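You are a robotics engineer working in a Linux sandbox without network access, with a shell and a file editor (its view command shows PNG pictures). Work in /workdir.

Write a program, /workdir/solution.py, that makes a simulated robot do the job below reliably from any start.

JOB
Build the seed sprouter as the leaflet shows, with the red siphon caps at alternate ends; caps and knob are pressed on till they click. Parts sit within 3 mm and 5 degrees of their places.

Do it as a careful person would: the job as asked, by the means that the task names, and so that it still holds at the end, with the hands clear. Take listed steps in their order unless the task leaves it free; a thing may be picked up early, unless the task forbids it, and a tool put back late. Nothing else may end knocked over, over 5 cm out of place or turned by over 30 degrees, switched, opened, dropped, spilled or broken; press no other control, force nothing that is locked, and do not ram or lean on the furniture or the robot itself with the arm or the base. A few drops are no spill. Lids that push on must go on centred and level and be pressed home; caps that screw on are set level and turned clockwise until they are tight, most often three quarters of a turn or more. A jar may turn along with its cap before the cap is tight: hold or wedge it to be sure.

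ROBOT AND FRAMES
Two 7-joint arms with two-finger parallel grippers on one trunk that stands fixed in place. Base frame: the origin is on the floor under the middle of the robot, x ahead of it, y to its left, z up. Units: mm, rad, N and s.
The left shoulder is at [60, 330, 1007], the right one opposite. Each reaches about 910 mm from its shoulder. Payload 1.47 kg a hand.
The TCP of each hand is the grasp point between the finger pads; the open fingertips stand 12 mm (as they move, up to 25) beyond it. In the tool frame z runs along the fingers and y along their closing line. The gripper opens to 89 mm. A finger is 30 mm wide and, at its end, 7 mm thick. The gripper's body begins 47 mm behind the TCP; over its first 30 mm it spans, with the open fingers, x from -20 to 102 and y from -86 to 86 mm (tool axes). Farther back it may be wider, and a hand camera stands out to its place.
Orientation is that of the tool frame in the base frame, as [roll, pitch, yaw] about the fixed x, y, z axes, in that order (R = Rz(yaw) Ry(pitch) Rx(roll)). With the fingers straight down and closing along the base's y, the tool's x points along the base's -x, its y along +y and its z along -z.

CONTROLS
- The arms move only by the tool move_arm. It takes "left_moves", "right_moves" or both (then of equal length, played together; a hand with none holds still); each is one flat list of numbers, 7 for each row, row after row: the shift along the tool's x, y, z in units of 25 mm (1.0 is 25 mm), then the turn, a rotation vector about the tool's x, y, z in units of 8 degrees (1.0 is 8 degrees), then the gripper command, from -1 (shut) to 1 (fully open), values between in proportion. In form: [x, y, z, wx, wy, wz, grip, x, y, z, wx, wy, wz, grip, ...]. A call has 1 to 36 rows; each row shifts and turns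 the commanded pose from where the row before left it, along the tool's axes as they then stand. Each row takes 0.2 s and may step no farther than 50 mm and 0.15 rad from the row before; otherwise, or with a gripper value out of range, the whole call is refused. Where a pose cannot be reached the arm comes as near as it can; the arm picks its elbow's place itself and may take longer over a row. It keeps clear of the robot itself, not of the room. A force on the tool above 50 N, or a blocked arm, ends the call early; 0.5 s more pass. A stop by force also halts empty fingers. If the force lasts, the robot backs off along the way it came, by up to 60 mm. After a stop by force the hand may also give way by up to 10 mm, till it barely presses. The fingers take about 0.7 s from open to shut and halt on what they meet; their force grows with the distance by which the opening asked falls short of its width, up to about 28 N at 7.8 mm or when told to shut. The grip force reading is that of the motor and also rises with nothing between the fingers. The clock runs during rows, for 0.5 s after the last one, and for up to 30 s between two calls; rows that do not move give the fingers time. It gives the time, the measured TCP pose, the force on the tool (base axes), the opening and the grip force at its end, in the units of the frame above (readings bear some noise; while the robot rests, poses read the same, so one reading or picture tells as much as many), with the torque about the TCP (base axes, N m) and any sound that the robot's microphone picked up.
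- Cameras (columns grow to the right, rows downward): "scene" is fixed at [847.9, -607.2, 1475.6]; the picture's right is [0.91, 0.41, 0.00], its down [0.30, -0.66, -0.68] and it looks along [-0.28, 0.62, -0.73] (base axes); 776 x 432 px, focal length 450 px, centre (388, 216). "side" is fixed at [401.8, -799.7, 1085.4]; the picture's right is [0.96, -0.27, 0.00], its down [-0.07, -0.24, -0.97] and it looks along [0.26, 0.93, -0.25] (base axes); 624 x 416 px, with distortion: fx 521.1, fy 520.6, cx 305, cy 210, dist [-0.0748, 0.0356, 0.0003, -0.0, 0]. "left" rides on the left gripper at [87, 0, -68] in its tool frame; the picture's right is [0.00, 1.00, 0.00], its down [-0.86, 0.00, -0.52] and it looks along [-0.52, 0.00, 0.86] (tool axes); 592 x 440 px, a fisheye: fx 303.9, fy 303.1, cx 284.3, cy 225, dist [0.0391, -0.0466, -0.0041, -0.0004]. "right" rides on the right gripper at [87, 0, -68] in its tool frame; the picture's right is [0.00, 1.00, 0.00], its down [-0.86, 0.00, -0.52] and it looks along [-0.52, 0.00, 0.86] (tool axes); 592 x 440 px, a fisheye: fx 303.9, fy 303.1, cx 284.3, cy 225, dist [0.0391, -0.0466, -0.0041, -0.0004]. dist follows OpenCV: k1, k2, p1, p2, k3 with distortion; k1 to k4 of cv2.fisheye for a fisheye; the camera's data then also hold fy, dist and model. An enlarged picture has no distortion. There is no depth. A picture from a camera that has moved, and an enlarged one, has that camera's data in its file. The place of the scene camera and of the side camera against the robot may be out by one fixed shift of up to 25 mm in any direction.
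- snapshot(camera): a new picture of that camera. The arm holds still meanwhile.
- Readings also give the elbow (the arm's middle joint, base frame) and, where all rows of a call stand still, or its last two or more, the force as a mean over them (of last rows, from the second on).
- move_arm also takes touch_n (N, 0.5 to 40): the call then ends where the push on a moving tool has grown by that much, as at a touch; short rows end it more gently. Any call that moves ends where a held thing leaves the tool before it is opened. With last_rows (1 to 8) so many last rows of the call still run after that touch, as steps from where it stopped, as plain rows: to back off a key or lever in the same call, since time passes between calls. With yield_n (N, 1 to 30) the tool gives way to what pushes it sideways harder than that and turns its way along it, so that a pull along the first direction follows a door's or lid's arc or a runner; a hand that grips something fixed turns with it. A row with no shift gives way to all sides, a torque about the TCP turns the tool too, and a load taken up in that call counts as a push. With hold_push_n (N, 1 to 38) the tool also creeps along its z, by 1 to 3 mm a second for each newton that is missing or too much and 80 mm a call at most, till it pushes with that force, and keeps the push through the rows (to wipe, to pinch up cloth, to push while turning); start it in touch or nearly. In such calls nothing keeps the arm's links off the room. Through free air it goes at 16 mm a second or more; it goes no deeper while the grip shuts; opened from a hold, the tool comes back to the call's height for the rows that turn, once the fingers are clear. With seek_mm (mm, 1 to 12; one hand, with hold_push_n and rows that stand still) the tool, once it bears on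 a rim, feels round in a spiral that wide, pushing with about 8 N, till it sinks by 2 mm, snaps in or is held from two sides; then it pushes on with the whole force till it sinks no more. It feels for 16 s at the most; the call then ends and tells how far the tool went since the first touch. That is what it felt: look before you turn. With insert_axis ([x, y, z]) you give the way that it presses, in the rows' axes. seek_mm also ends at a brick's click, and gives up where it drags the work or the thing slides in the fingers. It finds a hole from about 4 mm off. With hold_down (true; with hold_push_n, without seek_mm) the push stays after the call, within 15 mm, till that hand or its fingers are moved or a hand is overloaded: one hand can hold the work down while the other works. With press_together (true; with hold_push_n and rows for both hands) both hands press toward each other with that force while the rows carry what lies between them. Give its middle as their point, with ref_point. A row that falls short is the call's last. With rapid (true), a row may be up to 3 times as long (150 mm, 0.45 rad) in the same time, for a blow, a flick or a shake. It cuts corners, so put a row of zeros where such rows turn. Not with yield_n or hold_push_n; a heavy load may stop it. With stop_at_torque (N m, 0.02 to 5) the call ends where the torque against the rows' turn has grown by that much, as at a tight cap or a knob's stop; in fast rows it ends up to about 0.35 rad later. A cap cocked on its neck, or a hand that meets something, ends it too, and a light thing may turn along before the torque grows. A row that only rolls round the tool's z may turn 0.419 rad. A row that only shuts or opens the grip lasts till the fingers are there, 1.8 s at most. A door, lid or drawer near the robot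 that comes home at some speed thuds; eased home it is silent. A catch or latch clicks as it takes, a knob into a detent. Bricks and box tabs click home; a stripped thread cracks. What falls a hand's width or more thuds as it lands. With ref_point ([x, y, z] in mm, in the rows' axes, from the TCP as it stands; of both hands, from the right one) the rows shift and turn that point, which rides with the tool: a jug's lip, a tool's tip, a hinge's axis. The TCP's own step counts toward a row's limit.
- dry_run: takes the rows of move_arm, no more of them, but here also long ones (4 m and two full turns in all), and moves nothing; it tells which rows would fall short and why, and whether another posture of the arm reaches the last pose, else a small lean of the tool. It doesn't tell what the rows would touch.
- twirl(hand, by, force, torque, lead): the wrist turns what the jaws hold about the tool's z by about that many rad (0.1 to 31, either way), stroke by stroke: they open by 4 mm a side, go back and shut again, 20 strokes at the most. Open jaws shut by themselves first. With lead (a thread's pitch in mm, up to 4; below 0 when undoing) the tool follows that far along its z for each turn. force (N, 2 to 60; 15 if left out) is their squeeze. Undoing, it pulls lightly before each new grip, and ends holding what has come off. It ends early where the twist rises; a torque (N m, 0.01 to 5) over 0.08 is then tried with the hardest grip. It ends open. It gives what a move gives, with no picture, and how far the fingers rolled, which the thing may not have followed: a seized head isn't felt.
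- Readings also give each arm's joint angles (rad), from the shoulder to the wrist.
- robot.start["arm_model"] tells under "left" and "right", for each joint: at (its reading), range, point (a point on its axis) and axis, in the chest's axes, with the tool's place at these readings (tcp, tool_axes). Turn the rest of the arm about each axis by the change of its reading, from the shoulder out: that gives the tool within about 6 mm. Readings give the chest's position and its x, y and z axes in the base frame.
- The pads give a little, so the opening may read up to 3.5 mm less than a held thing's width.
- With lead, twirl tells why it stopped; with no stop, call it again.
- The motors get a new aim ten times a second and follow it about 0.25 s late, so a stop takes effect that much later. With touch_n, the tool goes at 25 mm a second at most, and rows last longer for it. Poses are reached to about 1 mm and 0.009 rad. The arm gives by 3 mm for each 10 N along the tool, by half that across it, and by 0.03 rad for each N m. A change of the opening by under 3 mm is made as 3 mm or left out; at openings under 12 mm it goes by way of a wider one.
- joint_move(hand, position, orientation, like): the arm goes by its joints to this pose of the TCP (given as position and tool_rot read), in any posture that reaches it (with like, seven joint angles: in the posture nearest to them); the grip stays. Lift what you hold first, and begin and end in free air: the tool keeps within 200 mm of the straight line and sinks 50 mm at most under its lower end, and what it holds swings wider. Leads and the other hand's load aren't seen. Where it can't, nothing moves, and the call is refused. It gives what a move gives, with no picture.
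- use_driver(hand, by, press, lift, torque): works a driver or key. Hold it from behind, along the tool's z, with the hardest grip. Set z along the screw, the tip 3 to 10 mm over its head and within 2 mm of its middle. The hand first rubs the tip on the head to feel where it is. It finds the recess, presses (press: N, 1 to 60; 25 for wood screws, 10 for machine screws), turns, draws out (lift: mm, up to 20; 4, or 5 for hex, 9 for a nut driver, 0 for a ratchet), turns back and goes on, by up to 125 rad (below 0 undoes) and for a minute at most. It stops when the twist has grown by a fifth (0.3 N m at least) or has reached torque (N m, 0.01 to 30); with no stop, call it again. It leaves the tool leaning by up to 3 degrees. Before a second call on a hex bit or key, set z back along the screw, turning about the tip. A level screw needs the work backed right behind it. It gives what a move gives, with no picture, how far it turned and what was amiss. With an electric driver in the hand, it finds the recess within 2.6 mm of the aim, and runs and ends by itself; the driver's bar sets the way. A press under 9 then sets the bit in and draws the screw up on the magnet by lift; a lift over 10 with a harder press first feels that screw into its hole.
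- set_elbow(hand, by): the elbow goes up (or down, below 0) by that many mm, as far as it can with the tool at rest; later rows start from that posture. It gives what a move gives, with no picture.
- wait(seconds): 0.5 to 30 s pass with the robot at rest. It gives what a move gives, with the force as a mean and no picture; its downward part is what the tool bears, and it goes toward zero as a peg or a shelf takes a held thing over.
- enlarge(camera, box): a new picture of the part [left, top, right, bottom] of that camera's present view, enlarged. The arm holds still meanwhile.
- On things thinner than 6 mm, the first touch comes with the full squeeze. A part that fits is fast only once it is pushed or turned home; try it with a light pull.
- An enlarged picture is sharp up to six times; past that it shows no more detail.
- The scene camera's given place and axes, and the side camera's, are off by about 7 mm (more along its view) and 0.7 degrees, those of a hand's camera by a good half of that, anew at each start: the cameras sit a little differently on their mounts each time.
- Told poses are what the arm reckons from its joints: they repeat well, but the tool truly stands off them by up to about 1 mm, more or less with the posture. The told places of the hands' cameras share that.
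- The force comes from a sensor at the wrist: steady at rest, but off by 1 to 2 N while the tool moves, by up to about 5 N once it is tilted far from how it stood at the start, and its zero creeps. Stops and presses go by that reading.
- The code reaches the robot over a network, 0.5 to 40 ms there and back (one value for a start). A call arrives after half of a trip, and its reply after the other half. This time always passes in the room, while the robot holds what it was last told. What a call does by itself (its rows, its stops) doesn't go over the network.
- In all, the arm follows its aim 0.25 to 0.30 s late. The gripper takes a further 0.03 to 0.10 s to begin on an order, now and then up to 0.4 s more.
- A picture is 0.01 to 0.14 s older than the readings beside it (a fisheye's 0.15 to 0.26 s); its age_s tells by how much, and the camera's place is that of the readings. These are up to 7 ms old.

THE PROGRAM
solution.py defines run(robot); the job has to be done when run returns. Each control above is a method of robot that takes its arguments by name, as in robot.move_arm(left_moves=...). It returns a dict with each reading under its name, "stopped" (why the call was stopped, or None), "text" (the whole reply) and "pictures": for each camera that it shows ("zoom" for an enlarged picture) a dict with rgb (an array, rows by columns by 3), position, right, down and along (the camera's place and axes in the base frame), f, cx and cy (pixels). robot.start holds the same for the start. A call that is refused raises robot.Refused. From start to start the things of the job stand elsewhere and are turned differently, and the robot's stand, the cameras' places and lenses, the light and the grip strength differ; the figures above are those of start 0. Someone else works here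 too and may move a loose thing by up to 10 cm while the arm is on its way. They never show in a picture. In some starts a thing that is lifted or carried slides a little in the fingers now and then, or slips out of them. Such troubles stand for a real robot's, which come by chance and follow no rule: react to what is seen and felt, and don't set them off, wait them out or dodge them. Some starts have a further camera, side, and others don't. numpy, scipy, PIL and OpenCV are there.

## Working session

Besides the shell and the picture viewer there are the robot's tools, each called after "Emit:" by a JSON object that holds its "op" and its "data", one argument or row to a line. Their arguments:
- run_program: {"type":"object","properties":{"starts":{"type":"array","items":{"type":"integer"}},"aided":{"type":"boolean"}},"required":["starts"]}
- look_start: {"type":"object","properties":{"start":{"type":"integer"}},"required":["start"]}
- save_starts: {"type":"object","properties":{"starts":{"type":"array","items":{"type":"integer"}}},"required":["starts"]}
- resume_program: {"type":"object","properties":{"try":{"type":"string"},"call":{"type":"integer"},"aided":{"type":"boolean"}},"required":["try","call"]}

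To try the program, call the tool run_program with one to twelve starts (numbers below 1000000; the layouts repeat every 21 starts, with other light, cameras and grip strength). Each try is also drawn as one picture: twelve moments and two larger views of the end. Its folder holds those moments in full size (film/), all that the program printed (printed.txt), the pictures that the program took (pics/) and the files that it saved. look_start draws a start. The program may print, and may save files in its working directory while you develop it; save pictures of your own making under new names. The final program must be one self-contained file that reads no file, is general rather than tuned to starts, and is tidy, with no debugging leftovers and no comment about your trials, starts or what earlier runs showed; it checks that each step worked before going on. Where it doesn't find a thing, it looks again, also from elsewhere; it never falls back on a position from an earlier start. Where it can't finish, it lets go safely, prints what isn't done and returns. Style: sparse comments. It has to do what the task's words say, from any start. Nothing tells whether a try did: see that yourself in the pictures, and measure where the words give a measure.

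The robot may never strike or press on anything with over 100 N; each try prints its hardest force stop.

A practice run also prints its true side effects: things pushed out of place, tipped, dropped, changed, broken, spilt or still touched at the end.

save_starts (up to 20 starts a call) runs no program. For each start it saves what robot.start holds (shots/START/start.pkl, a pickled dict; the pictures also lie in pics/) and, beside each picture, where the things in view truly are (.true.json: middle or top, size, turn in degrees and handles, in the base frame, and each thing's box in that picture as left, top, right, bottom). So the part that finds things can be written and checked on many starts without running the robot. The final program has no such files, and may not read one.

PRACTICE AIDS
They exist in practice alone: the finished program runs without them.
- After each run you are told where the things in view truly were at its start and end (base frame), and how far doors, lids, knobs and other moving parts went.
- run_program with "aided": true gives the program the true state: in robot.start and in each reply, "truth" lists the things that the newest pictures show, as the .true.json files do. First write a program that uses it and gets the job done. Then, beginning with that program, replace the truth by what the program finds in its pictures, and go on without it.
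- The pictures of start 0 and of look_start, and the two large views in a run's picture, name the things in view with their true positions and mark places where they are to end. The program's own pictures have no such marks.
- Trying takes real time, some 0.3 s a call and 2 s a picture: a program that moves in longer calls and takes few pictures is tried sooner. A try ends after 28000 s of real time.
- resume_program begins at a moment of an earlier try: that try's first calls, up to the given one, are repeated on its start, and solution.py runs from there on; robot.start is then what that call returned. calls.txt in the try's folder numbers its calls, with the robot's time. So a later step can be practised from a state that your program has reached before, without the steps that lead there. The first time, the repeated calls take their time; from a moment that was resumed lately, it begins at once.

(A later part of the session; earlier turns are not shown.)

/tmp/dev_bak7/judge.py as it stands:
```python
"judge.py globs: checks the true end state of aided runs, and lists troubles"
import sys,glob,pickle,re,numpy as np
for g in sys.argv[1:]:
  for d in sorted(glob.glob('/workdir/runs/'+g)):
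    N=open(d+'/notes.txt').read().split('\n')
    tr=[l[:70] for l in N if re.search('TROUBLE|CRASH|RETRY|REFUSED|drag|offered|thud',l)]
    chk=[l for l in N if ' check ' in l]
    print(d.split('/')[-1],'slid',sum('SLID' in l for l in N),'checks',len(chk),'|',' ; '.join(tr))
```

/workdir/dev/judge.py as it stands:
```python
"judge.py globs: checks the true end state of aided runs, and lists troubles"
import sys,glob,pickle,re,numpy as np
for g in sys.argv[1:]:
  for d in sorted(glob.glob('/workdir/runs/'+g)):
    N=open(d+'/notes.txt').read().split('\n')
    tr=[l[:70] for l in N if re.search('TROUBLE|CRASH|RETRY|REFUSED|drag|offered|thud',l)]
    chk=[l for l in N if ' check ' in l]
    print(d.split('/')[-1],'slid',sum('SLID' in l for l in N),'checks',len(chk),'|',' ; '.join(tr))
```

Emit:
{"op": "run_program", "data": {
  "starts": [168,169,170,171,172,173,174,175,176,177,182,203],
  "aided": true
}}

```text
start 168: the program ran to its end; ended at 986 s after 489 calls; force stops 0; side effects: none; picture: runs/041_start168/film.png
truly, at the start (base frame, mm): drip basin middle [682.0, 23.0, 776.0], turned 69.0 degrees; seed tray middle [735.0, 184.0, 775.0], turned -90.0 degrees; divider middle [730.0, -254.0, 768.0], turned -90.0 degrees; seed tray middle [605.0, 184.0, 775.0], turned -90.0 degrees; divider middle [730.0, -299.0, 768.0], turned -90.0 degrees; seed tray middle [764.0, 368.0, 775.0], turned 178.0 degrees; divider middle [730.0, -344.0, 768.0], turned -90.0 degrees; water tank middle [588.0, 446.0, 771.0], turned -29.0 degrees; sprouter lid middle [741.0, -176.0, 765.0], turned -173.0 degrees; siphon cap middle [565.0, -39.0, 764.0], turned -29.0 degrees; siphon cap middle [578.0, -108.0, 764.0], turned -135.0 degrees; siphon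 cap middle [604.0, -246.0, 764.0], turned 90.0 degrees; lid knob middle [816.0, -299.0, 767.0], turned 5.0 degrees; sprouter board middle [669.0, 16.0, 752.0], turned -90.0 degrees
truly, at the end (base frame, mm): drip basin middle [576.0, 7.0, 776.0], turned 90.0 degrees; seed tray middle [576.0, 7.0, 843.0], turned 90.0 degrees; divider middle [699.0, -198.0, 766.0], turned -179.0 degrees; seed tray middle [576.0, 7.0, 810.0], turned -90.0 degrees; divider middle [576.0, 7.0, 809.0], turned -90.0 degrees; seed tray middle [575.0, 7.0, 876.0], turned -90.0 degrees; divider middle [576.0, 7.0, 842.0], turned -90.0 degrees; water tank middle [588.0, 447.0, 771.0], turned -29.0 degrees; sprouter lid middle [741.0, -176.0, 765.0], turned -173.0 degrees; siphon cap middle [576.0, -37.0, 805.0], turned 45.0 degrees; siphon cap middle [576.0, 51.0, 838.0], turned -78.0 degrees; siphon cap middle [604.0, -246.0, 764.0], turned 90.0 degrees; lid knob middle [816.0, -299.0, 767.0], turned 5.0 degrees; door lever middle [389.0, 672.0, 1021.0], turned to -0.0 degrees (shut 0.0, open 40.0); door middle [100.0, 672.0, 999.0], turned to 0.0 degrees (shut 0.0, open 100.0)
truly, parts that move: door lever turns from 0 (shut) to 40 (open) degrees: -0 at the start, -0 to -0 on the way, -0 at the end; door turns from 0 (shut) to 100 (open) degrees: 0 at the start, 0 to 0 on the way, 0 at the end
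trouble: the right hand was stopped on its way
trouble: the siphon cap is not where it was seen
trouble: the divider is not where it was seen
trouble: the divider is not where it was seen
trouble: no divider is in sight
trouble: the divider is not where it was seen
trouble: no divider is in sight
trouble: no divider is in sight
trouble: no divider is in sight
trouble: the left arm fell short
trouble: the divider is not where it was seen
Stopped, as the divider is not where it was seen. Not fitted: divider, siphon cap, water tank, lid, knob.
calls 489 pictures 157 cpu 266

start 169: the program ran to its end; ended at 653 s after 396 calls; force stops 0; side effects: none; picture: runs/041_start169/film.png
truly, at the start (base frame, mm): drip basin middle [729.0, 70.0, 776.0], turned -90.0 degrees; seed tray middle [740.0, 238.0, 775.0], turned -90.0 degrees; divider middle [734.0, -200.0, 768.0], turned -90.0 degrees; seed tray middle [582.0, 208.0, 775.0], turned -172.0 degrees; divider middle [734.0, -245.0, 768.0], turned -90.0 degrees; seed tray middle [778.0, 415.0, 775.0], turned -79.0 degrees; divider middle [734.0, -290.0, 768.0], turned -90.0 degrees; water tank middle [583.0, 379.0, 775.0], turned -169.0 degrees; sprouter lid middle [717.0, -83.0, 765.0], turned -165.0 degrees; siphon cap middle [576.0, -72.0, 764.0], turned 83.0 degrees; siphon cap middle [579.0, -128.0, 764.0], turned 98.0 degrees; siphon cap middle [557.0, -204.0, 764.0], turned -93.0 degrees; lid knob middle [635.0, -255.0, 767.0], turned 87.0 degrees; sprouter board middle [674.0, 70.0, 752.0], turned -90.0 degrees
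truly, at the end (base frame, mm): drip basin middle [594.0, 52.0, 776.0], turned -90.0 degrees; seed tray middle [594.0, 52.0, 843.0], turned -89.0 degrees; divider middle [595.0, 52.0, 809.0], turned -90.0 degrees; seed tray middle [594.0, 52.0, 810.0], turned 90.0 degrees; divider middle [595.0, 52.0, 842.0], turned -89.0 degrees; seed tray middle [594.0, 52.0, 876.0], turned 91.0 degrees; divider middle [595.0, 52.0, 875.0], turned -89.0 degrees; water tank middle [593.0, 52.0, 909.0], turned 91.0 degrees; sprouter lid middle [593.0, 53.0, 931.0], turned -89.0 degrees; siphon cap middle [594.0, 96.0, 805.0], turned 69.0 degrees; siphon cap middle [595.0, 8.0, 838.0], turned 153.0 degrees; siphon cap middle [593.0, 96.0, 871.0], turned -137.0 degrees; lid knob middle [593.0, 53.0, 942.0], turned 70.0 degrees; door lever middle [389.0, 722.0, 1021.0], turned to -0.0 degrees (shut 0.0, open 40.0)
truly, parts that move: door lever turns from 0 (shut) to 40 (open) degrees: -0 at the start, -0 to -0 on the way, -0 at the end
trouble: the left hand was stopped on its way
calls 396 pictures 87 cpu 47

start 170: the program ran to its end; ended at 712 s after 420 calls; force stops 0; side effects: none; picture: runs/041_start170/film.png
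truly, at the start (base frame, mm): drip basin middle [695.0, 117.0, 776.0], turned -27.0 degrees; seed tray middle [740.0, 288.0, 775.0], turned -90.0 degrees; divider middle [734.0, -150.0, 768.0], turned -90.0 degrees; seed tray middle [610.0, 288.0, 775.0], turned -90.0 degrees; divider middle [734.0, -195.0, 768.0], turned -90.0 degrees; seed tray middle [835.0, 488.0, 773.0], turned -136.0 degrees; divider middle [734.0, -240.0, 768.0], turned -90.0 degrees; water tank middle [562.0, 460.0, 775.0], turned 99.0 degrees; sprouter lid middle [734.0, -48.0, 765.0], turned -90.0 degrees; siphon cap middle [646.0, -57.0, 764.0], turned 14.0 degrees; siphon cap middle [550.0, -79.0, 764.0], turned -37.0 degrees; siphon cap middle [636.0, -105.0, 764.0], turned 11.0 degrees; lid knob middle [760.0, -287.0, 767.0], turned -174.0 degrees; sprouter board middle [674.0, 120.0, 752.0], turned -90.0 degrees
truly, at the end (base frame, mm): drip basin middle [581.0, 70.0, 776.0], turned -90.0 degrees; seed tray middle [580.0, 70.0, 843.0], turned 90.0 degrees; divider middle [580.0, 70.0, 809.0], turned -90.0 degrees; seed tray middle [580.0, 70.0, 810.0], turned -90.0 degrees; divider middle [580.0, 70.0, 842.0], turned -90.0 degrees; seed tray middle [580.0, 70.0, 876.0], turned -90.0 degrees; divider middle [580.0, 71.0, 875.0], turned -90.0 degrees; water tank middle [580.0, 70.0, 909.0], turned 90.0 degrees; sprouter lid middle [579.0, 69.0, 931.0], turned -90.0 degrees; siphon cap middle [580.0, 26.0, 805.0], turned 119.0 degrees; siphon cap middle [580.0, 114.0, 838.0], turned -53.0 degrees; siphon cap middle [580.0, 26.0, 871.0], turned 70.0 degrees; lid knob middle [579.0, 69.0, 942.0], turned -84.0 degrees; door lever middle [389.0, 772.0, 1021.0], turned to -0.0 degrees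 (shut 0.0, open 40.0)
truly, parts that move: door lever turns from 0 (shut) to 40 (open) degrees: -0 at the start, -0 to -0 on the way, -0 at the end
trouble: the left hand was stopped on its way
calls 420 pictures 94 cpu 49

start 171: the program ran to its end; ended at 754 s after 440 calls; force stops 0; side effects: none; picture: runs/041_start171/film.png
truly, at the start (base frame, mm): drip basin middle [728.0, 133.0, 776.0], turned -90.0 degrees; seed tray middle [739.0, 301.0, 775.0], turned -90.0 degrees; divider middle [732.0, -137.0, 768.0], turned -90.0 degrees; seed tray middle [570.0, 291.0, 775.0], turned 94.0 degrees; divider middle [732.0, -182.0, 768.0], turned -90.0 degrees; seed tray middle [740.0, 463.0, 775.0], turned -90.0 degrees; divider middle [732.0, -227.0, 768.0], turned -90.0 degrees; water tank middle [605.0, 531.0, 775.0], turned 64.0 degrees; sprouter lid middle [736.0, -24.0, 765.0], turned 100.0 degrees; siphon cap middle [548.0, -1.0, 764.0], turned -150.0 degrees; siphon cap middle [527.0, -45.0, 764.0], turned -123.0 degrees; siphon cap middle [645.0, -127.0, 764.0], turned 18.0 degrees; lid knob middle [556.0, -166.0, 767.0], turned -175.0 degrees; sprouter board middle [673.0, 133.0, 752.0], turned -90.0 degrees; checked napkin middle [720.0, -392.0, 761.0], its own corners [[727.0, -347.0, 741.0], [617.0, -370.0, 742.0], [745.0, -400.0, 780.0], [809.0, -446.0, 741.0]], 27% lying open
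truly, at the end (base frame, mm): drip basin middle [578.0, 113.0, 776.0], turned -90.0 degrees; seed tray middle [578.0, 113.0, 843.0], turned -90.0 degrees; divider middle [578.0, 114.0, 809.0], turned -90.0 degrees; seed tray middle [578.0, 114.0, 810.0], turned 90.0 degrees; divider middle [578.0, 113.0, 842.0], turned 90.0 degrees; seed tray middle [578.0, 113.0, 876.0], turned 90.0 degrees; divider middle [579.0, 113.0, 875.0], turned -90.0 degrees; water tank middle [578.0, 114.0, 909.0], turned 90.0 degrees; sprouter lid middle [577.0, 114.0, 931.0], turned 90.0 degrees; siphon cap middle [578.0, 158.0, 805.0], turned -165.0 degrees; siphon cap middle [578.0, 69.0, 838.0], turned -152.0 degrees; siphon cap middle [578.0, 157.0, 871.0], turned -27.0 degrees; lid knob middle [577.0, 114.0, 942.0], turned -160.0 degrees; door lever middle [389.0, 772.0, 1021.0], turned to -0.0 degrees (shut 0.0, open 40.0)
truly, parts that move: door lever turns from 0 (shut) to 40 (open) degrees: -0 at the start, -0 to -0 on the way, -0 at the end
trouble: the right hand was stopped on its way
trouble: the left hand was stopped on its way
calls 440 pictures 102 cpu 74

start 172: the program ran to its end; ended at 444 s after 216 calls; force stops 0; side effects: none; picture: runs/041_start172/film.png
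truly, at the start (base frame, mm): drip basin middle [729.0, 170.0, 776.0], turned -90.0 degrees; seed tray middle [756.0, 416.0, 775.0], turned 180.0 degrees; divider middle [734.0, -100.0, 768.0], turned -90.0 degrees; seed tray middle [571.0, 281.0, 775.0], turned -97.0 degrees; divider middle [734.0, -145.0, 768.0], turned -90.0 degrees; seed tray middle [776.0, 588.0, 773.0], turned 12.0 degrees; divider middle [734.0, -190.0, 768.0], turned -90.0 degrees; water tank middle [601.0, 584.0, 774.0], turned -61.0 degrees; sprouter lid middle [700.0, 6.0, 765.0], turned 76.0 degrees; siphon cap middle [530.0, 94.0, 764.0], turned 103.0 degrees; siphon cap middle [559.0, -11.0, 764.0], turned -67.0 degrees; siphon cap middle [552.0, -56.0, 764.0], turned 149.0 degrees; lid knob middle [651.0, -156.0, 767.0], turned 31.0 degrees
truly, at the end (base frame, mm): drip basin middle [578.0, 101.0, 776.0], turned -90.0 degrees; seed tray middle [756.0, 416.0, 775.0], turned 180.0 degrees; divider middle [682.0, -14.0, 766.0], turned -179.0 degrees; seed tray middle [577.0, 101.0, 810.0], turned -90.0 degrees; divider middle [734.0, -145.0, 768.0], turned -90.0 degrees; seed tray middle [776.0, 588.0, 773.0], turned 12.0 degrees; divider middle [734.0, -190.0, 768.0], turned -90.0 degrees; water tank middle [601.0, 584.0, 774.0], turned -61.0 degrees; sprouter lid middle [700.0, 6.0, 765.0], turned 76.0 degrees; siphon cap middle [587.0, -120.0, 764.0], turned 88.0 degrees; siphon cap middle [559.0, -11.0, 764.0], turned -67.0 degrees; siphon cap middle [552.0, -56.0, 764.0], turned 149.0 degrees; lid knob middle [651.0, -156.0, 767.0], turned 31.0 degrees
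truly, parts that move: door lever turns from 0 (shut) to 40 (open) degrees: -0 at the start, -0 to -0 on the way, -0 at the end
trouble: the right hand was stopped on its way
trouble: the divider is not where it was seen
trouble: the divider is not where it was seen
trouble: the divider is not where it was seen
trouble: the divider is not where it was seen
trouble: the divider is not where it was seen
trouble: the divider is not where it was seen
Stopped, as the divider is not where it was seen. Not fitted: divider, siphon cap, seed tray, divider, siphon cap, seed tray, divider, siphon cap, water tank, lid, knob.
calls 216 pictures 73 cpu 106

start 173: the program ran to its end; ended at 665 s after 393 calls; force stops 0; side effects: none; picture: runs/041_start173/film.png
truly, at the start (base frame, mm): drip basin middle [729.0, 70.0, 776.0], turned -90.0 degrees; seed tray middle [740.0, 238.0, 775.0], turned -90.0 degrees; divider middle [734.0, -200.0, 768.0], turned -90.0 degrees; seed tray middle [610.0, 238.0, 775.0], turned -90.0 degrees; divider middle [734.0, -245.0, 768.0], turned -90.0 degrees; seed tray middle [745.0, 470.0, 775.0], turned 78.0 degrees; divider middle [734.0, -290.0, 768.0], turned -90.0 degrees; water tank middle [610.0, 400.0, 775.0], turned -90.0 degrees; sprouter lid middle [751.0, -96.0, 765.0], turned 56.0 degrees; siphon cap middle [551.0, -31.0, 764.0], turned -126.0 degrees; siphon cap middle [529.0, -73.0, 764.0], turned -130.0 degrees; siphon cap middle [542.0, -201.0, 764.0], turned -154.0 degrees; lid knob middle [642.0, -172.0, 767.0], turned -106.0 degrees; sprouter board middle [674.0, 70.0, 752.0], turned -90.0 degrees
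truly, at the end (base frame, mm): drip basin middle [581.0, 63.0, 776.0], turned -90.0 degrees; seed tray middle [581.0, 63.0, 843.0], turned 90.0 degrees; divider middle [581.0, 64.0, 809.0], turned -90.0 degrees; seed tray middle [581.0, 63.0, 810.0], turned -90.0 degrees; divider middle [582.0, 63.0, 842.0], turned -90.0 degrees; seed tray middle [581.0, 63.0, 876.0], turned -90.0 degrees; divider middle [581.0, 62.0, 875.0], turned -90.0 degrees; water tank middle [581.0, 63.0, 909.0], turned -90.0 degrees; sprouter lid middle [581.0, 63.0, 931.0], turned -91.0 degrees; siphon cap middle [581.0, 107.0, 838.0], turned 174.0 degrees; siphon cap middle [580.0, 19.0, 805.0], turned -160.0 degrees; siphon cap middle [581.0, 19.0, 871.0], turned -94.0 degrees; lid knob middle [581.0, 63.0, 942.0], turned -107.0 degrees; door lever middle [389.0, 722.0, 1021.0], turned to -0.0 degrees (shut 0.0, open 40.0)
truly, parts that move: door lever turns from 0 (shut) to 40 (open) degrees: -0 at the start, -0 to -0 on the way, -0 at the end
calls 393 pictures 84 cpu 45

start 174: the program ran to its end; ended at 613 s after 365 calls; force stops 0; side effects: none; picture: runs/041_start174/film.png
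truly, at the start (base frame, mm): drip basin middle [729.0, 220.0, 776.0], turned -90.0 degrees; seed tray middle [740.0, 388.0, 775.0], turned -90.0 degrees; divider middle [734.0, -50.0, 768.0], turned -90.0 degrees; seed tray middle [571.0, 330.0, 775.0], turned 91.0 degrees; divider middle [734.0, -95.0, 768.0], turned -90.0 degrees; seed tray middle [781.0, 590.0, 775.0], turned 127.0 degrees; divider middle [734.0, -140.0, 768.0], turned -90.0 degrees; water tank middle [603.0, 637.0, 773.0], turned -1.0 degrees; sprouter lid middle [734.0, 52.0, 765.0], turned -90.0 degrees; siphon cap middle [576.0, 93.0, 764.0], turned -127.0 degrees; siphon cap middle [647.0, 70.0, 764.0], turned 32.0 degrees; siphon cap middle [603.0, 8.0, 764.0], turned -22.0 degrees; lid knob middle [656.0, -71.0, 767.0], turned -91.0 degrees; sprouter board middle [674.0, 220.0, 752.0], turned -90.0 degrees
truly, at the end (base frame, mm): drip basin middle [581.0, -108.0, 776.0], turned -90.0 degrees; seed tray middle [582.0, -109.0, 843.0], turned -90.0 degrees; divider middle [581.0, -109.0, 875.0], turned -90.0 degrees; seed tray middle [581.0, -109.0, 810.0], turned 90.0 degrees; divider middle [581.0, -108.0, 809.0], turned -90.0 degrees; seed tray middle [581.0, -109.0, 876.0], turned 90.0 degrees; divider middle [582.0, -109.0, 842.0], turned -90.0 degrees; water tank middle [581.0, -109.0, 909.0], turned -90.0 degrees; sprouter lid middle [580.0, -109.0, 931.0], turned -90.0 degrees; siphon cap middle [581.0, -65.0, 871.0], turned -81.0 degrees; siphon cap middle [582.0, -153.0, 838.0], turned 107.0 degrees; siphon cap middle [581.0, -65.0, 805.0], turned 7.0 degrees; lid knob middle [580.0, -109.0, 942.0], turned -46.0 degrees; sprouter board middle [674.0, 220.0, 752.0], turned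 -90.0 degrees
truly, parts that move: door lever turns from 0 (shut) to 40 (open) degrees: -0 at the start, -0 to -0 on the way, -0 at the end
calls 365 pictures 79 cpu 38

start 175: the program ran to its end; ended at 710 s after 414 calls; force stops 0; side effects: none; picture: runs/041_start175/film.png
truly, at the start (base frame, mm): drip basin middle [727.0, 213.0, 776.0], turned -90.0 degrees; seed tray middle [738.0, 382.0, 775.0], turned -90.0 degrees; divider middle [732.0, -57.0, 768.0], turned -90.0 degrees; seed tray middle [588.0, 297.0, 775.0], turned 84.0 degrees; divider middle [732.0, -102.0, 768.0], turned -90.0 degrees; seed tray middle [787.0, 525.0, 775.0], turned 6.0 degrees; divider middle [732.0, -147.0, 768.0], turned -90.0 degrees; water tank middle [606.0, 636.0, 773.0], turned 37.0 degrees; sprouter lid middle [732.0, 45.0, 765.0], turned -90.0 degrees; siphon cap middle [546.0, 144.0, 764.0], turned 80.0 degrees; siphon cap middle [641.0, 102.0, 764.0], turned 100.0 degrees; siphon cap middle [567.0, 4.0, 764.0], turned 178.0 degrees; lid knob middle [616.0, -183.0, 767.0], turned -67.0 degrees
truly, at the end (base frame, mm): drip basin middle [578.0, -36.0, 776.0], turned -90.0 degrees; seed tray middle [578.0, -36.0, 843.0], turned -90.0 degrees; divider middle [578.0, -36.0, 809.0], turned -89.0 degrees; seed tray middle [578.0, -36.0, 810.0], turned 90.0 degrees; divider middle [578.0, -36.0, 842.0], turned -90.0 degrees; seed tray middle [578.0, -36.0, 876.0], turned 90.0 degrees; divider middle [578.0, -36.0, 875.0], turned -90.0 degrees; water tank middle [578.0, -36.0, 909.0], turned -90.0 degrees; sprouter lid middle [577.0, -36.0, 931.0], turned -90.0 degrees; siphon cap middle [578.0, -80.0, 838.0], turned 124.0 degrees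; siphon cap middle [577.0, 8.0, 805.0], turned 113.0 degrees; siphon cap middle [578.0, 8.0, 871.0], turned 118.0 degrees; lid knob middle [577.0, -36.0, 942.0], turned 38.0 degrees; sprouter board middle [672.0, 213.0, 752.0], turned -90.0 degrees
truly, parts that move: door lever turns from 0 (shut) to 40 (open) degrees: -0 at the start, -0 to -0 on the way, -0 at the end
trouble: the siphon cap is not where it was seen
calls 414 pictures 91 cpu 51

start 176: the program ran to its end; ended at 666 s after 394 calls; force stops 0; side effects: none; picture: runs/041_start176/film.png
truly, at the start (base frame, mm): drip basin middle [728.0, 76.0, 776.0], turned -90.0 degrees; seed tray middle [738.0, 244.0, 775.0], turned -90.0 degrees; divider middle [734.0, -194.0, 768.0], turned -90.0 degrees; seed tray middle [608.0, 243.0, 775.0], turned -90.0 degrees; divider middle [734.0, -239.0, 768.0], turned -90.0 degrees; seed tray middle [805.0, 435.0, 775.0], turned 135.0 degrees; divider middle [734.0, -284.0, 768.0], turned -90.0 degrees; water tank middle [589.0, 428.0, 775.0], turned 66.0 degrees; sprouter lid middle [733.0, -92.0, 765.0], turned -90.0 degrees; siphon cap middle [535.0, -40.0, 764.0], turned 67.0 degrees; siphon cap middle [634.0, -106.0, 764.0], turned -115.0 degrees; siphon cap middle [634.0, -203.0, 764.0], turned 64.0 degrees; lid knob middle [565.0, -251.0, 767.0], turned -58.0 degrees; checked napkin middle [720.0, -442.0, 761.0], its own corners [[727.0, -397.0, 741.0], [617.0, -420.0, 742.0], [745.0, -450.0, 780.0], [809.0, -496.0, 741.0]], 27% lying open
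truly, at the end (base frame, mm): drip basin middle [580.0, 46.0, 776.0], turned -90.0 degrees; seed tray middle [580.0, 46.0, 843.0], turned 90.0 degrees; divider middle [580.0, 46.0, 809.0], turned -90.0 degrees; seed tray middle [580.0, 46.0, 810.0], turned -90.0 degrees; divider middle [580.0, 46.0, 842.0], turned -90.0 degrees; seed tray middle [580.0, 46.0, 876.0], turned -90.0 degrees; divider middle [580.0, 46.0, 875.0], turned -90.0 degrees; water tank middle [580.0, 45.0, 909.0], turned 90.0 degrees; sprouter lid middle [580.0, 45.0, 931.0], turned -90.0 degrees; siphon cap middle [580.0, 2.0, 805.0], turned 111.0 degrees; siphon cap middle [580.0, 90.0, 838.0], turned -55.0 degrees; siphon cap middle [580.0, 2.0, 871.0], turned 141.0 degrees; lid knob middle [580.0, 45.0, 942.0], turned -28.0 degrees; door lever middle [389.0, 722.0, 1021.0], turned to -0.0 degrees (shut 0.0, open 40.0)
truly, parts that move: door lever turns from 0 (shut) to 40 (open) degrees: -0 at the start, -0 to -0 on the way, -0 at the end
trouble: the drip basin is not where it was seen
calls 394 pictures 89 cpu 61

start 177: the program ran to its end; ended at 739 s after 440 calls; force stops 0; side effects: none; picture: runs/041_start177/film.png
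truly, at the start (base frame, mm): drip basin middle [729.0, 120.0, 776.0], turned -90.0 degrees; seed tray middle [740.0, 288.0, 775.0], turned -90.0 degrees; divider middle [734.0, -150.0, 768.0], turned -90.0 degrees; seed tray middle [586.0, 274.0, 775.0], turned 160.0 degrees; divider middle [734.0, -195.0, 768.0], turned -90.0 degrees; seed tray middle [835.0, 478.0, 772.0], turned 76.0 degrees; divider middle [734.0, -240.0, 768.0], turned -90.0 degrees; water tank middle [666.0, 515.0, 775.0], turned -111.0 degrees; sprouter lid middle [734.0, -48.0, 765.0], turned -90.0 degrees; siphon cap middle [587.0, -14.0, 764.0], turned -168.0 degrees; siphon cap middle [561.0, -79.0, 764.0], turned -53.0 degrees; siphon cap middle [632.0, -110.0, 764.0], turned -21.0 degrees; lid knob middle [642.0, -161.0, 767.0], turned -74.0 degrees; checked napkin middle [720.0, -392.0, 761.0], its own corners [[727.0, -347.0, 741.0], [617.0, -370.0, 742.0], [745.0, -400.0, 780.0], [809.0, -446.0, 741.0]], 27% lying open
truly, at the end (base frame, mm): drip basin middle [580.0, 99.0, 776.0], turned -91.0 degrees; seed tray middle [580.0, 99.0, 843.0], turned -91.0 degrees; divider middle [581.0, 99.0, 809.0], turned -90.0 degrees; seed tray middle [581.0, 99.0, 810.0], turned 90.0 degrees; divider middle [581.0, 99.0, 842.0], turned -90.0 degrees; seed tray middle [580.0, 100.0, 876.0], turned 89.0 degrees; divider middle [580.0, 100.0, 875.0], turned -91.0 degrees; water tank middle [579.0, 100.0, 909.0], turned -91.0 degrees; sprouter lid middle [579.0, 100.0, 931.0], turned -91.0 degrees; siphon cap middle [581.0, 143.0, 805.0], turned 177.0 degrees; siphon cap middle [580.0, 55.0, 838.0], turned 5.0 degrees; siphon cap middle [580.0, 144.0, 871.0], turned -48.0 degrees; lid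 knob middle [579.0, 100.0, 942.0], turned -76.0 degrees; door lever middle [389.0, 772.0, 1021.0], turned to -0.0 degrees (shut 0.0, open 40.0)
truly, parts that move: door lever turns from 0 (shut) to 40 (open) degrees: -0 at the start, -0 to -0 on the way, -0 at the end
trouble: the drip basin is not where it was seen
calls 440 pictures 97 cpu 67

start 182: the program ran to its end; ended at 953 s after 530 calls; force stops 0; side effects: none; picture: runs/041_start182/film.png
truly, at the start (base frame, mm): drip basin middle [593.0, 179.0, 776.0], turned 147.0 degrees; seed tray middle [740.0, 338.0, 775.0], turned -90.0 degrees; divider middle [734.0, -100.0, 768.0], turned -90.0 degrees; seed tray middle [610.0, 338.0, 775.0], turned -90.0 degrees; divider middle [734.0, -145.0, 768.0], turned -90.0 degrees; seed tray middle [761.0, 593.0, 773.0], turned 124.0 degrees; divider middle [734.0, -190.0, 768.0], turned -90.0 degrees; water tank middle [588.0, 514.0, 775.0], turned 78.0 degrees; sprouter lid middle [734.0, 2.0, 765.0], turned -90.0 degrees; siphon cap middle [546.0, 15.0, 764.0], turned -180.0 degrees; siphon cap middle [570.0, -29.0, 764.0], turned 147.0 degrees; siphon cap middle [611.0, -112.0, 764.0], turned -74.0 degrees; lid knob middle [742.0, -287.0, 751.0], turned 155.0 degrees; sprouter board middle [674.0, 170.0, 752.0], turned -90.0 degrees
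truly, at the end (base frame, mm): drip basin middle [579.0, 81.0, 776.0], turned 90.0 degrees; seed tray middle [579.0, 81.0, 843.0], turned 91.0 degrees; divider middle [579.0, 81.0, 809.0], turned -90.0 degrees; seed tray middle [578.0, 81.0, 810.0], turned -89.0 degrees; divider middle [579.0, 81.0, 842.0], turned -89.0 degrees; seed tray middle [578.0, 81.0, 876.0], turned -89.0 degrees; divider middle [578.0, 81.0, 875.0], turned -90.0 degrees; water tank middle [577.0, 81.0, 909.0], turned 91.0 degrees; sprouter lid middle [578.0, 81.0, 931.0], turned -89.0 degrees; siphon cap middle [579.0, 37.0, 805.0], turned 137.0 degrees; siphon cap middle [578.0, 125.0, 838.0], turned 58.0 degrees; siphon cap middle [578.0, 37.0, 871.0], turned -13.0 degrees; lid knob middle [578.0, 81.0, 942.0], turned 115.0 degrees
truly, parts that move: door lever turns from 0 (shut) to 40 (open) degrees: -0 at the start, -0 to -0 on the way, -0 at the end
trouble: the siphon cap is not where it was seen
trouble: no grasp serves for the divider
trouble: no grasp serves for the divider
calls 530 pictures 125 cpu 126

start 203: the program ran to its end; ended at 768 s after 442 calls; force stops 0; side effects: none; picture: runs/041_start203/film.png
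truly, at the start (base frame, mm): drip basin middle [593.0, 179.0, 776.0], turned 147.0 degrees; seed tray middle [740.0, 338.0, 775.0], turned -90.0 degrees; divider middle [734.0, -100.0, 768.0], turned -90.0 degrees; seed tray middle [610.0, 338.0, 775.0], turned -90.0 degrees; divider middle [734.0, -145.0, 768.0], turned -90.0 degrees; seed tray middle [761.0, 593.0, 773.0], turned 124.0 degrees; divider middle [734.0, -190.0, 768.0], turned -90.0 degrees; water tank middle [588.0, 514.0, 775.0], turned 78.0 degrees; sprouter lid middle [734.0, 2.0, 765.0], turned -90.0 degrees; siphon cap middle [546.0, 15.0, 764.0], turned -180.0 degrees; siphon cap middle [570.0, -29.0, 764.0], turned 147.0 degrees; siphon cap middle [611.0, -112.0, 764.0], turned -74.0 degrees; lid knob middle [742.0, -287.0, 751.0], turned 155.0 degrees; sprouter board middle [674.0, 170.0, 752.0], turned -90.0 degrees
truly, at the end (base frame, mm): drip basin middle [579.0, 91.0, 776.0], turned 90.0 degrees; seed tray middle [579.0, 92.0, 843.0], turned 91.0 degrees; divider middle [580.0, 92.0, 809.0], turned -90.0 degrees; seed tray middle [579.0, 92.0, 810.0], turned -90.0 degrees; divider middle [580.0, 92.0, 842.0], turned -89.0 degrees; seed tray middle [579.0, 91.0, 876.0], turned -89.0 degrees; divider middle [579.0, 92.0, 875.0], turned -89.0 degrees; water tank middle [578.0, 91.0, 909.0], turned 91.0 degrees; sprouter lid middle [579.0, 91.0, 931.0], turned -89.0 degrees; siphon cap middle [578.0, 136.0, 838.0], turned 138.0 degrees; siphon cap middle [579.0, 48.0, 805.0], turned 133.0 degrees; siphon cap middle [579.0, 47.0, 871.0], turned -12.0 degrees; lid knob middle [579.0, 91.0, 942.0], turned 100.0 degrees
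truly, parts that move: door lever turns from 0 (shut) to 40 (open) degrees: -0 at the start, -0 to -0 on the way, -0 at the end
calls 442 pictures 95 cpu 58
```

```bash
cd /workdir; python3 dev/judge.py '041_*'; for s in 168 172; do echo == $s; grep -n "TROUBLE" runs/041_start$s/notes.txt | head -3; done; cat /tmp/q.py; cat /tmp/v.py; cat dev/t.py
```

```text
041_start168 slid 1 checks 7 | 91 TROUBLE the right hand was stopped on its way ; 145 TROUBLE the siphon cap is not where it was seen ; 217 TROUBLE the divider is not where it was seen ; 237 TROUBLE the divider is not where it was seen ; 343 TROUBLE no divider is in sight ; 373 TROUBLE the divider is not where it was seen ; 399 TROUBLE no divider is in sight ; 423 TROUBLE no divider is in sight ; 447 TROUBLE no divider is in sight ; 457 TROUBLE the left arm fell short ; 486 TROUBLE the divider is not where it was seen
041_start169 slid 1 checks 12 | 295 TROUBLE the left hand was stopped on its way
041_start170 slid 0 checks 12 | 340 TROUBLE the left hand was stopped on its way
041_start171 slid 0 checks 12 | 148 TROUBLE the right hand was stopped on its way ; 174 TROUBLE the left hand was stopped on its way ; 209 offered 0.63 49 [1.2 -0.2 -0.2 -0.2 -0.1 0.8] <38>
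041_start172 slid 0 checks 1 | 94 TROUBLE the right hand was stopped on its way ; 114 TROUBLE the divider is not where it was seen ; 133 TROUBLE the divider is not where it was seen ; 154 TROUBLE the divider is not where it was seen ; 173 TROUBLE the divider is not where it was seen ; 194 TROUBLE the divider is not where it was seen ; 213 TROUBLE the divider is not where it was seen
041_start173 slid 2 checks 12 | 
041_start174 slid 1 checks 12 | 
041_start175 slid 0 checks 12 | 110 TROUBLE the siphon cap is not where it was seen
041_start176 slid 0 checks 12 | 50 TROUBLE the drip basin is not where it was seen
041_start177 slid 1 checks 12 | 29 TROUBLE the drip basin is not where it was seen ; 180 RETRY ; 343 RETRY
041_start182 slid 0 checks 12 | 110 TROUBLE the siphon cap is not where it was seen ; 183 TROUBLE no grasp serves for the divider ; 205 TROUBLE no grasp serves for the divider
041_start203 slid 0 checks 12 | 
== 168
103:91 TROUBLE the right hand was stopped on its way
159:145 TROUBLE the siphon cap is not where it was seen
245:217 TROUBLE the divider is not where it was seen
== 172
107:94 TROUBLE the right hand was stopped on its way
124:114 TROUBLE the divider is not where it was seen
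140:133 TROUBLE the divider is not where it was seen
exec(open('/workdir/dev/t.py').read())
L=load(sys.argv[1]); name=sys.argv[2]; last=None
for i,c in enumerate(L['calls']):
    T=[(t['centre'],t.get('tilt')) for t in c[2].get('truth',[]) if t['name']==name]
    if T and T!=last: print(i,c[0],T); last=T
exec(open('/workdir/dev/t.py').read())
L=load(sys.argv[1]); ims=[]
for i in map(int,sys.argv[2:]):
    ims.append(drawfit(L,i,500))
show(ims,3)
import pickle,glob,sys,os
for f in sorted(glob.glob('/workdir/dev/[a-h]_*.py')): exec(compile(open(f).read(),f,'exec'))
np.set_printoptions(precision=2,suppress=True,linewidth=170)
def draw(view,shape,T,fit=None,scale=1,img=None,gamma=0.7):
    im=(255*(view.rgb/255).clip(0,1)**gamma).astype('uint8') if img is None else img
    if scale!=1 and img is None: im=cv2.resize(im,None,fx=scale,fy=scale,interpolation=cv2.INTER_CUBIC)
    idx=edge_clues(view,shape,T,2,())[4]
    for i in idx:
        a,b=[(view.project(apply(T,p))+.5)*scale-.5 for p in (shape.start[i]*.75+shape.end[i]*.25,shape.start[i]*.25+shape.end[i]*.75)]
        cv2.line(im,tuple(np.int32(a*16)),tuple(np.int32(b*16)),(255,0,255),1,cv2.LINE_AA,4)
    return im
def show(ims,cols,size=None,out='/tmp/m.png'):
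    if size: ims=[cv2.resize(i,(size,int(size*i.shape[0]/i.shape[1])),interpolation=cv2.INTER_AREA) for i in ims]
    h=max(i.shape[0] for i in ims); w=max(i.shape[1] for i in ims)
    W=np.zeros((h*((len(ims)+cols-1)//cols),w*cols,3),'uint8')
    for k,i in enumerate(ims): W[k//cols*h:k//cols*h+i.shape[0],k%cols*w:k%cols*w+i.shape[1]]=i
    cv2.imwrite(out,W[...,::-1])
def things(L):
    T={(t['name'],tuple(t['centre'])):t for l in L for t in l[4]}
    return [t for k,t in sorted(T.items())]
def tpose(t): return flat(*t['centre'][:2],t['centre'][2]-t['size'][2]/2,np.radians(t['yaw']))
D=[1,1,1,57.3,57.3,57.3]
def rect(v,T,x0,x1,y0,y1,z,k=14,g=5):
    xs,ys=np.meshgrid(np.arange(x0,x1,1/k),np.arange(y1,y0,-1/k))
    im=v.sample(v.project(apply(T,np.dstack([xs,ys,xs*0+z]))))
    im=(255*(im/np.percentile(im,99.9)).clip(0,1)**.8).astype('uint8')
    for x in range(int(x0),int(x1)):
        if x%g==0: im[::4,int((x-x0)*k)]=(255,0,255)
    for y in range(int(y0)+1,int(y1)):
        if y%g==0: im[int((y1-y)*k),::4]=(255,0,255)
    return im
def fcal(L,h):
    l=[l for l in L if l[0]=='fingers' and l[1]==h][0]
    C=inv(l[2])@camera_pose(l[3]); v=View(l[3],C)
    f=Fit([v],FINGERS,np.eye(4),spread(8,8,.4,.4),(12,8,5,3,1.5,1))
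    return inv(C)@inv(f.pose)@C
DEG=np.array(D)
def note(*a,**k): pass
SH={s.name:s for s in (BASIN,TRAY,TANK,LID,DIVIDER,CAP,KNOB)}
def load(run):
    return pickle.load(open(glob.glob(f'/workdir/runs/{run}/log.pkl')[0],'rb'))
def pic(L,call):
    p=dict(list(L['calls'][call][2]['pictures'].values())[0]); p['rgb']=cv2.imdecode(p['rgb'],1); return p
def fitview(L,i):
    f=L['fits'][i]; return View(pic(L,f['call']),f['camera'],f['hand'],f.get('balance',bal(L,f['call']))),SH[f['shape']].ways[f.get('way',0)],f['pose']
def drawfit(L,i,size=500,crop=None):
    v,sh,T=fitview(L,i); im=draw(v,sh,T,scale=2)
    if crop:
        c=(v.project(apply(T,sh.middle))*2).astype(int); x,y=np.clip(c-crop,0,np.array(im.shape[1::-1])-2*crop); im=im[y:y+2*crop,x:x+2*crop]
    im=cv2.resize(im,(size,int(size*im.shape[0]/im.shape[1])),interpolation=cv2.INTER_AREA)
    cv2.putText(im,'%d %s'%(i,L['fits'][i]['line'][:34]),(4,14),0,.45,(255,255,0),1); return im

def bal(L,call):
    h=L['calls'][call][1]['camera']
    if ('bal',h) not in L:
        k=[i for i,c in enumerate(L['calls']) if c[0]=='snapshot' and c[1]['camera']==h][0]
        rgb=pic(L,k)['rgb'].reshape(-1,3)+1.
        grey = rgb[(rgb.max(1) < 1.35 * rgb.min(1)) & (rgb[:, 1] > np.median(rgb[:, 1])) & (rgb.max(1) < 250)]
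        L['bal',h]=np.median(grey.mean(1, keepdims=True) / grey, 0)
    return L['bal',h]
NM={'drip basin':BASIN,'seed tray':TRAY,'water tank':TANK,'sprouter lid':LID,'divider':DIVIDER,'siphon cap':CAP,'lid knob':KNOB}
class Fake:
    def __init__(s,L): s.L,s.start,s.k=L,L['start'],0
    def _p(s,key):
        s.k+=1; return {'pictures':{key:pic(s.L,s.k-1)}}
    def snapshot(s,camera): return s._p(camera)
    def enlarge(s,camera,box): return s._p('zoom')
def surveys(L):
    "arms, [(call, views, truth)]"
    r=Fake(L); arms={h:Arm(r,h) for h in('left','right')}; C=L['calls']
    def at(k,h):
        j=max(i for i in range(k) if C[i][0] in('move_arm','joint_move') and 'stopped' in C[i][2]); arms[h].read(C[j][2]); r.k=k
    for n in L['notes']:
        w=n.split()
        if len(w)>2 and w[1]=='fingers': at(int(w[0])-1,w[2]); arms[w[2]].calibrated=arms[w[2]].calibrate()
    out=[]; prev=0
    for n in L['notes']:
        w=n.split()
        if len(w)>2 and w[1]=='survey':
            V=[]; truth={}; eyes=[]
            for k in range(int(w[0])-1,prev-1,-1):
                if C[k][0]=='snapshot':
                    h=C[k][1]['camera']; at(k,h)
                    if arms[h].tcp[2,3]<985 or arms[h].gap<80: break
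                    if any(np.linalg.norm(arms[h].tcp[:3,3]-e)<5 for e in eyes): continue
                    eyes.append(arms[h].tcp[:3,3]); V.append(arms[h].look())
                    for t in C[k][2].get('truth',[]): truth[t['name'],tuple(t['centre'])]=t
            out.append((int(w[0]),V[::-1],list(truth.values()))); prev=int(w[0])
    return arms,out
```

```bash
cd /workdir; cat dev/a_geom.py dev/b_shapes.py
```

```text
"""Builds the seed sprouter: basin, three trays with cap and divider, tank, lid and knob."""
import contextlib
import copy
import functools
import itertools
from collections import Counter

import cv2
import numpy as np
from scipy.ndimage import maximum_filter1d
from scipy.spatial.transform import Rotation

UP = np.array([0.0, 0.0, 1.0])
TURN = 2 * np.pi


def unit(v):
    return v / np.maximum(np.linalg.norm(v, axis=-1, keepdims=True), 1e-12)


def rot(v):
    return Rotation.from_rotvec(np.asarray(v, float)).as_matrix()


def rotvec(R):
    return Rotation.from_matrix(R[:3, :3]).as_rotvec()


def pose(p=(0, 0, 0), R=None):
    T = np.eye(4)
    T[:3, 3] = p
    if R is not None:
        T[:3, :3] = R
    return T


def flat(x, y, z, yaw=0.0):
    return pose((x, y, z), rot(UP * yaw))


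def inv(T):
    return pose(-T[:3, :3].T @ T[:3, 3], T[:3, :3].T)


def apply(T, P):
    return np.asarray(P, float) @ T[:3, :3].T + T[:3, 3]


def nudge(d):
    return pose(d[:3], rot(d[3:]))


def offset(A, B):
    """The shift and turn from A to B, in A's axes."""
    D = inv(A) @ B
    return np.r_[D[:3, 3], rotvec(D)]


def shifted(T, v):
    return pose(T[:3, 3] + v, T[:3, :3])


def raised(T, h):
    return shifted(T, UP * h)


def at_height(T, z):
    return raised(T, z - T[2, 3])


def yaw_of(T):
    return np.arctan2(T[1, 0] - T[0, 1], T[0, 0] + T[1, 1])


def tilt_of(T):
    return np.degrees(np.arccos(np.clip(T[2, 2], -1, 1)))


def wrap(a, period=TURN):
    return (a + period / 2) % period - period / 2


def hand_down(yaw, lean=0.0):
    """Tool axes with the fingers down; a positive lean raises the camera's side (degrees)."""
    return rot(UP * np.radians(yaw)) @ np.diag([-1.0, 1.0, -1.0]) @ rot((0, np.radians(lean), 0))


class Trouble(Exception):
    """A step did not go as planned."""


# Parts. Each has its origin in the middle of its underside, z up; a tray's post is at its +x end.

def outline(a, b, r, arcs, along_x, along_y):
    """Corner points of a rounded rectangle with half sizes a and b, anticlockwise."""
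    centres = np.array([(1, 1), (-1, 1), (-1, -1), (1, -1), (1, 1)]) * (a - r, b - r)
    points = []
    for k in range(4):
        turns = (k + np.arange(arcs + 1) / max(arcs, 1)) * np.pi / 2
        arc = r * np.c_[np.cos(turns), np.sin(turns)]
        steps = along_y if k % 2 else along_x
        points += list(centres[k] + arc[:-1])
        points += [centres[k] + (centres[k + 1] - centres[k]) * i / steps + arc[-1] for i in range(steps)]
    return np.array(points)


def lofted(rings, arcs, along_x=0, along_y=0):
    """Edges of the surface through the rings (a, b, r, z, kind), listed from the bottom up and inward.

    An edge is (start, end, normal of one face, normal of the other, sharp, within the outline).
    """
    V = np.array([np.c_[p, np.full(len(p), z)] for a, b, r, z, _ in rings
                  for p in [outline(a, b, r, arcs, along_x, along_y)]])
    W = np.roll(V, -1, axis=1)
    N = unit(np.cross(W[:-1] - V[:-1], V[1:] - V[:-1]))
    ends = np.broadcast_to(UP, V[:1].shape)
    N = np.concatenate([-ends, N, ends])
    edges = []
    for i, (*_, kind) in enumerate(rings):
        for j in range(V.shape[1]):
            if kind != "hidden":
                edges.append((V[i, j], W[i, j], N[i, j], N[i + 1, j], kind != "smooth", kind == "inner"))
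            if i and kind != "inner" and "hidden" != kind and N[i, j] @ N[i, j - 1] < 0.9999:
                count = int(np.ceil(np.linalg.norm(V[i, j] - V[i - 1, j]) / 7))
                cuts = np.linspace(V[i - 1, j], V[i, j], count + 1)
                edges += [(p, q, N[i, j - 1], N[i, j], arcs == 0, False) for p, q in zip(cuts, cuts[1:])]
    return edges


def turned(profile, arcs):
    return lofted([(r, r, r, z, kind) for r, z, kind in profile], arcs)


def container(foot, height):
    return lofted([(68, 48, 8, foot, "sharp"), (68, 48, 8, height, "sharp"),
                   (66.3, 46.3, 6.3, height, "inner"), (65, 45, 5, height - 1.3, "inner"),
                   (65, 45, 5, foot + 2, "hidden")], 3, 10, 7)


def lid_edges():
    edges = lofted([(68, 48, 8, 5, "sharp"), (68, 48, 8, 8, "sharp")], 3, 10, 7)
    for x in (-52, -46, -40, -34, 34, 40, 46, 52):
        for side in (-1, 1):
            for y in (-15, -5, 5):
                p = np.array([x + side * 1.0, y, 8.0])
                edges.append((p, p + (0, 10, 0), UP, np.array([-side * 0.01, 0, -1.0]), True, False))
    return edges


def finger_edges():
    """The outline of the open fingers in the tool frame, as the hand's camera sees it."""
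    lines = [((15, 52.1, 8), (15, 52.1, -7), (0, 1, 0), (1, 0, 0)),
             ((13.8, 47.2, 11.7), (13.8, 51, 11.7), (0, 0, 1), (1, 0, 0)),
             ((10, 44.6, 10.8), (-10, 44.6, 10.8), (0, 0, 1), (0, -1, 0)),
             ((-14.6, 44.6, 6), (-14.6, 44.6, -22), (-1, 0, 0), (0, -1, 0))]
    edges = []
    for mirror in ((1, 1, 1), (1, -1, 1)):
        for a, b, n1, n2 in np.array(lines, float) * mirror:
            cuts = np.linspace(a, b, 6)
            edges += [(p, q, n1, n2, True, False) for p, q in zip(cuts, cuts[1:])]
    return edges


OPEN, TIP, PAD = 88.8, 25.2, 14.0
LEANS = {lean: abs(lean) / 25 for lean in (0, 8, -8, 16, -16, 24, -24, 32, 40)}


class Shape:
    """A kind of part, lying one way up. Its grips are (x, y, fingertips' height, tool's yaw, room on the pads, cost)."""

    def __init__(self, name, colour, half, height, edges, grips=(), width=3.0, symmetry=2):
        self.name, self.colour, self.height = name, colour, height
        self.half = np.array([*half, height / 2])
        self.middle = UP * height / 2
        self.start, self.end, self.n1, self.n2, self.sharp, self.inner = map(np.array, zip(*edges))
        self.grips, self.width, self.leans = grips, width, LEANS
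        self.opening = min(width + (12 if min(half) < 13 else 15), OPEN)
        self.turns = [flat(0, 0, 0, TURN * k / symmetry) for k in range(symmetry)]
        self.round = max(half) < 20
        self.kind, self.frame, self.ways = self, np.eye(4), [self]

    def toppled(self, degrees, grips, width, symmetry):
        """Adds the way the part lies when it is tipped about its y axis."""
        R = rot((0, np.radians(degrees), 0))
        low, high = (self.start @ R.T).min(0), (self.start @ R.T).max(0)
        frame = pose(-np.r_[(low + high)[:2] / 2, low[2]], R)
        edges = zip(apply(frame, self.start), apply(frame, self.end), self.n1 @ R.T, self.n2 @ R.T, self.sharp, self.inner)
        shape = Shape(self.name, self.colour, (high - low)[:2] / 2, (high - low)[2], edges, grips, width, symmetry)
        shape.kind, shape.frame = self, frame
        self.ways.append(shape)
        return shape

    def box(self, T, margin=0.0):
        return T @ pose(self.middle), self.half + margin

    def corners(self, T):
        return apply(T, self.middle + self.half * list(itertools.product((-1, 1), repeat=3)))


def wall_grips(z, places):
    ends = [(x, y, z, yaw, 0, abs(y) / 30) for x in (-66.5, 66.5) for y in (0, -22, 22) for yaw in (90, 270)]
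    return ends + [(x, y, z, yaw, 0, 0) for x in places for y in (-46.5, 46.5) for yaw in (0, 180)]


def pinches(z, room, yaws=(0,)):
    """Grips on a small part, with the middle of the pads or near one of their sides."""
    return [(d * np.cos(np.radians(yaw)), d * np.sin(np.radians(yaw)), z, yaw, room * (d == 0), abs(d) / 9)
            for d in (0, -9.5, 9.5) for yaw in yaws]


BASIN = Shape("drip basin", "white", (68, 48), 40, container(0, 40), wall_grips(22, (0,)))
TRAY = Shape("seed tray", "green", (68, 48), 38, container(5, 38), wall_grips(21, (-30, 30)), symmetry=1)
TANK = Shape("water tank", "blue", (68, 48), 38, container(5, 38), wall_grips(21, (0,)))
LID = Shape("lid", "white", (68, 48), 8, lid_edges(), [(0, 0, 8.3, yaw, 8, 0) for yaw in range(0, 180, 30)], 8)
DIVIDER = Shape("divider", "white", (1.5, 44.5), 24,
                lofted([(0.95, 42.6, 0, 0, "sharp"), (1.5, 44.6, 0, 2, "smooth"),
                        (1.5, 44.6, 0, 22, "smooth"), (0.95, 42.6, 0, 24, "sharp")], 0, 2, 10),
                [(0, y, 11.5, 90, 0, abs(y) / 30) for y in (0, -18, 18)])
CAP = Shape("siphon cap", "red", (8, 8), 16, turned([(8, 0, "sharp"), (8, 14, "sharp"), (6, 16, "sharp")], 3),
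            pinches(3, 6), 16, 24)
KNOB = Shape("knob", "green", (13, 13), 22,
             turned([(11.1, 0, "sharp"), (12.95, 11, "smooth"), (13, 18, "smooth"), (12, 19.8, "smooth"),
                     (5.4, 22, "smooth")], 8), pinches(4, 4), 26, 24)
CAP.toppled(180, pinches(3, 6), 16, 24)
CAP.toppled(90, pinches(1.5, 4, (0, 90, 180, 270)), 16, 1)
KNOB.toppled(180, pinches(3, 4), 26, 24)
KNOB.toppled(80, pinches(4, 4, (0, 180)), 26, 1)
FLAT_DIVIDER = DIVIDER.toppled(90, [(0, y, 0.2, 90, 0, 0) for y in (-28, 28)], 24, 2)
FLAT_DIVIDER.leans = {8: 0, -8: 0, 16: 0.7, -16: 0.7}
LID.leans = {lean: 5 * cost for lean, cost in LEANS.items()}
FINGERS = Shape("fingers", "black", (15, 52), 24, finger_edges())
BOARD = Shape("board", "wood", (150, 410), 16,
              lofted([(150, 410, 6, 0, "sharp"), (150, 410, 6, 16, "sharp")], 1, 12, 32))
CONTAINERS, STACKED = (BASIN, TRAY, TANK), (TRAY, TANK, LID)
POST = np.array([44.0, 0.0, 17.3])
FOOT, FLOOR, PIN_TOP = 5.0, 7.4, 19.0


def walls(shape, T):
    """Boxes for the walls of a container; the lid has none."""
    sides = [((x, 0, 19), (1.5, 48, 19)) for x in (-66.5, 66.5)] + [((0, y, 19), (68, 1.5, 19)) for y in (-46.5, 46.5)]
    return [(T @ pose(centre), np.array(half)) for centre, half in sides if shape in CONTAINERS]


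def tip_reach(gap):
    """How far the fingertips stand beyond the TCP."""
    return np.interp(gap, (25, 45, 65, 80, 89), (25.2, 23.9, 20.5, 16, 12))


def hand_boxes(T, gap):
    """Boxes round what the hand's own camera sees of it."""
    tip = tip_reach(gap)
    parts = [((0, 0, -80), (34, 90, 35))]
    for side in (-1, 1):
        parts += [((0, side * (gap / 2 + 4.2), tip - 21), (15.5, 3.8, 21.5)),
                  ((0, side * (gap / 2 + 7), tip - 29), (12, 6.5, 21.5)),
                  ((0, side * (gap / 2 + 28), tip - 62), (13, 28, 22))]
    return [(T @ pose(centre), np.array(half, float)) for centre, half in parts]
```

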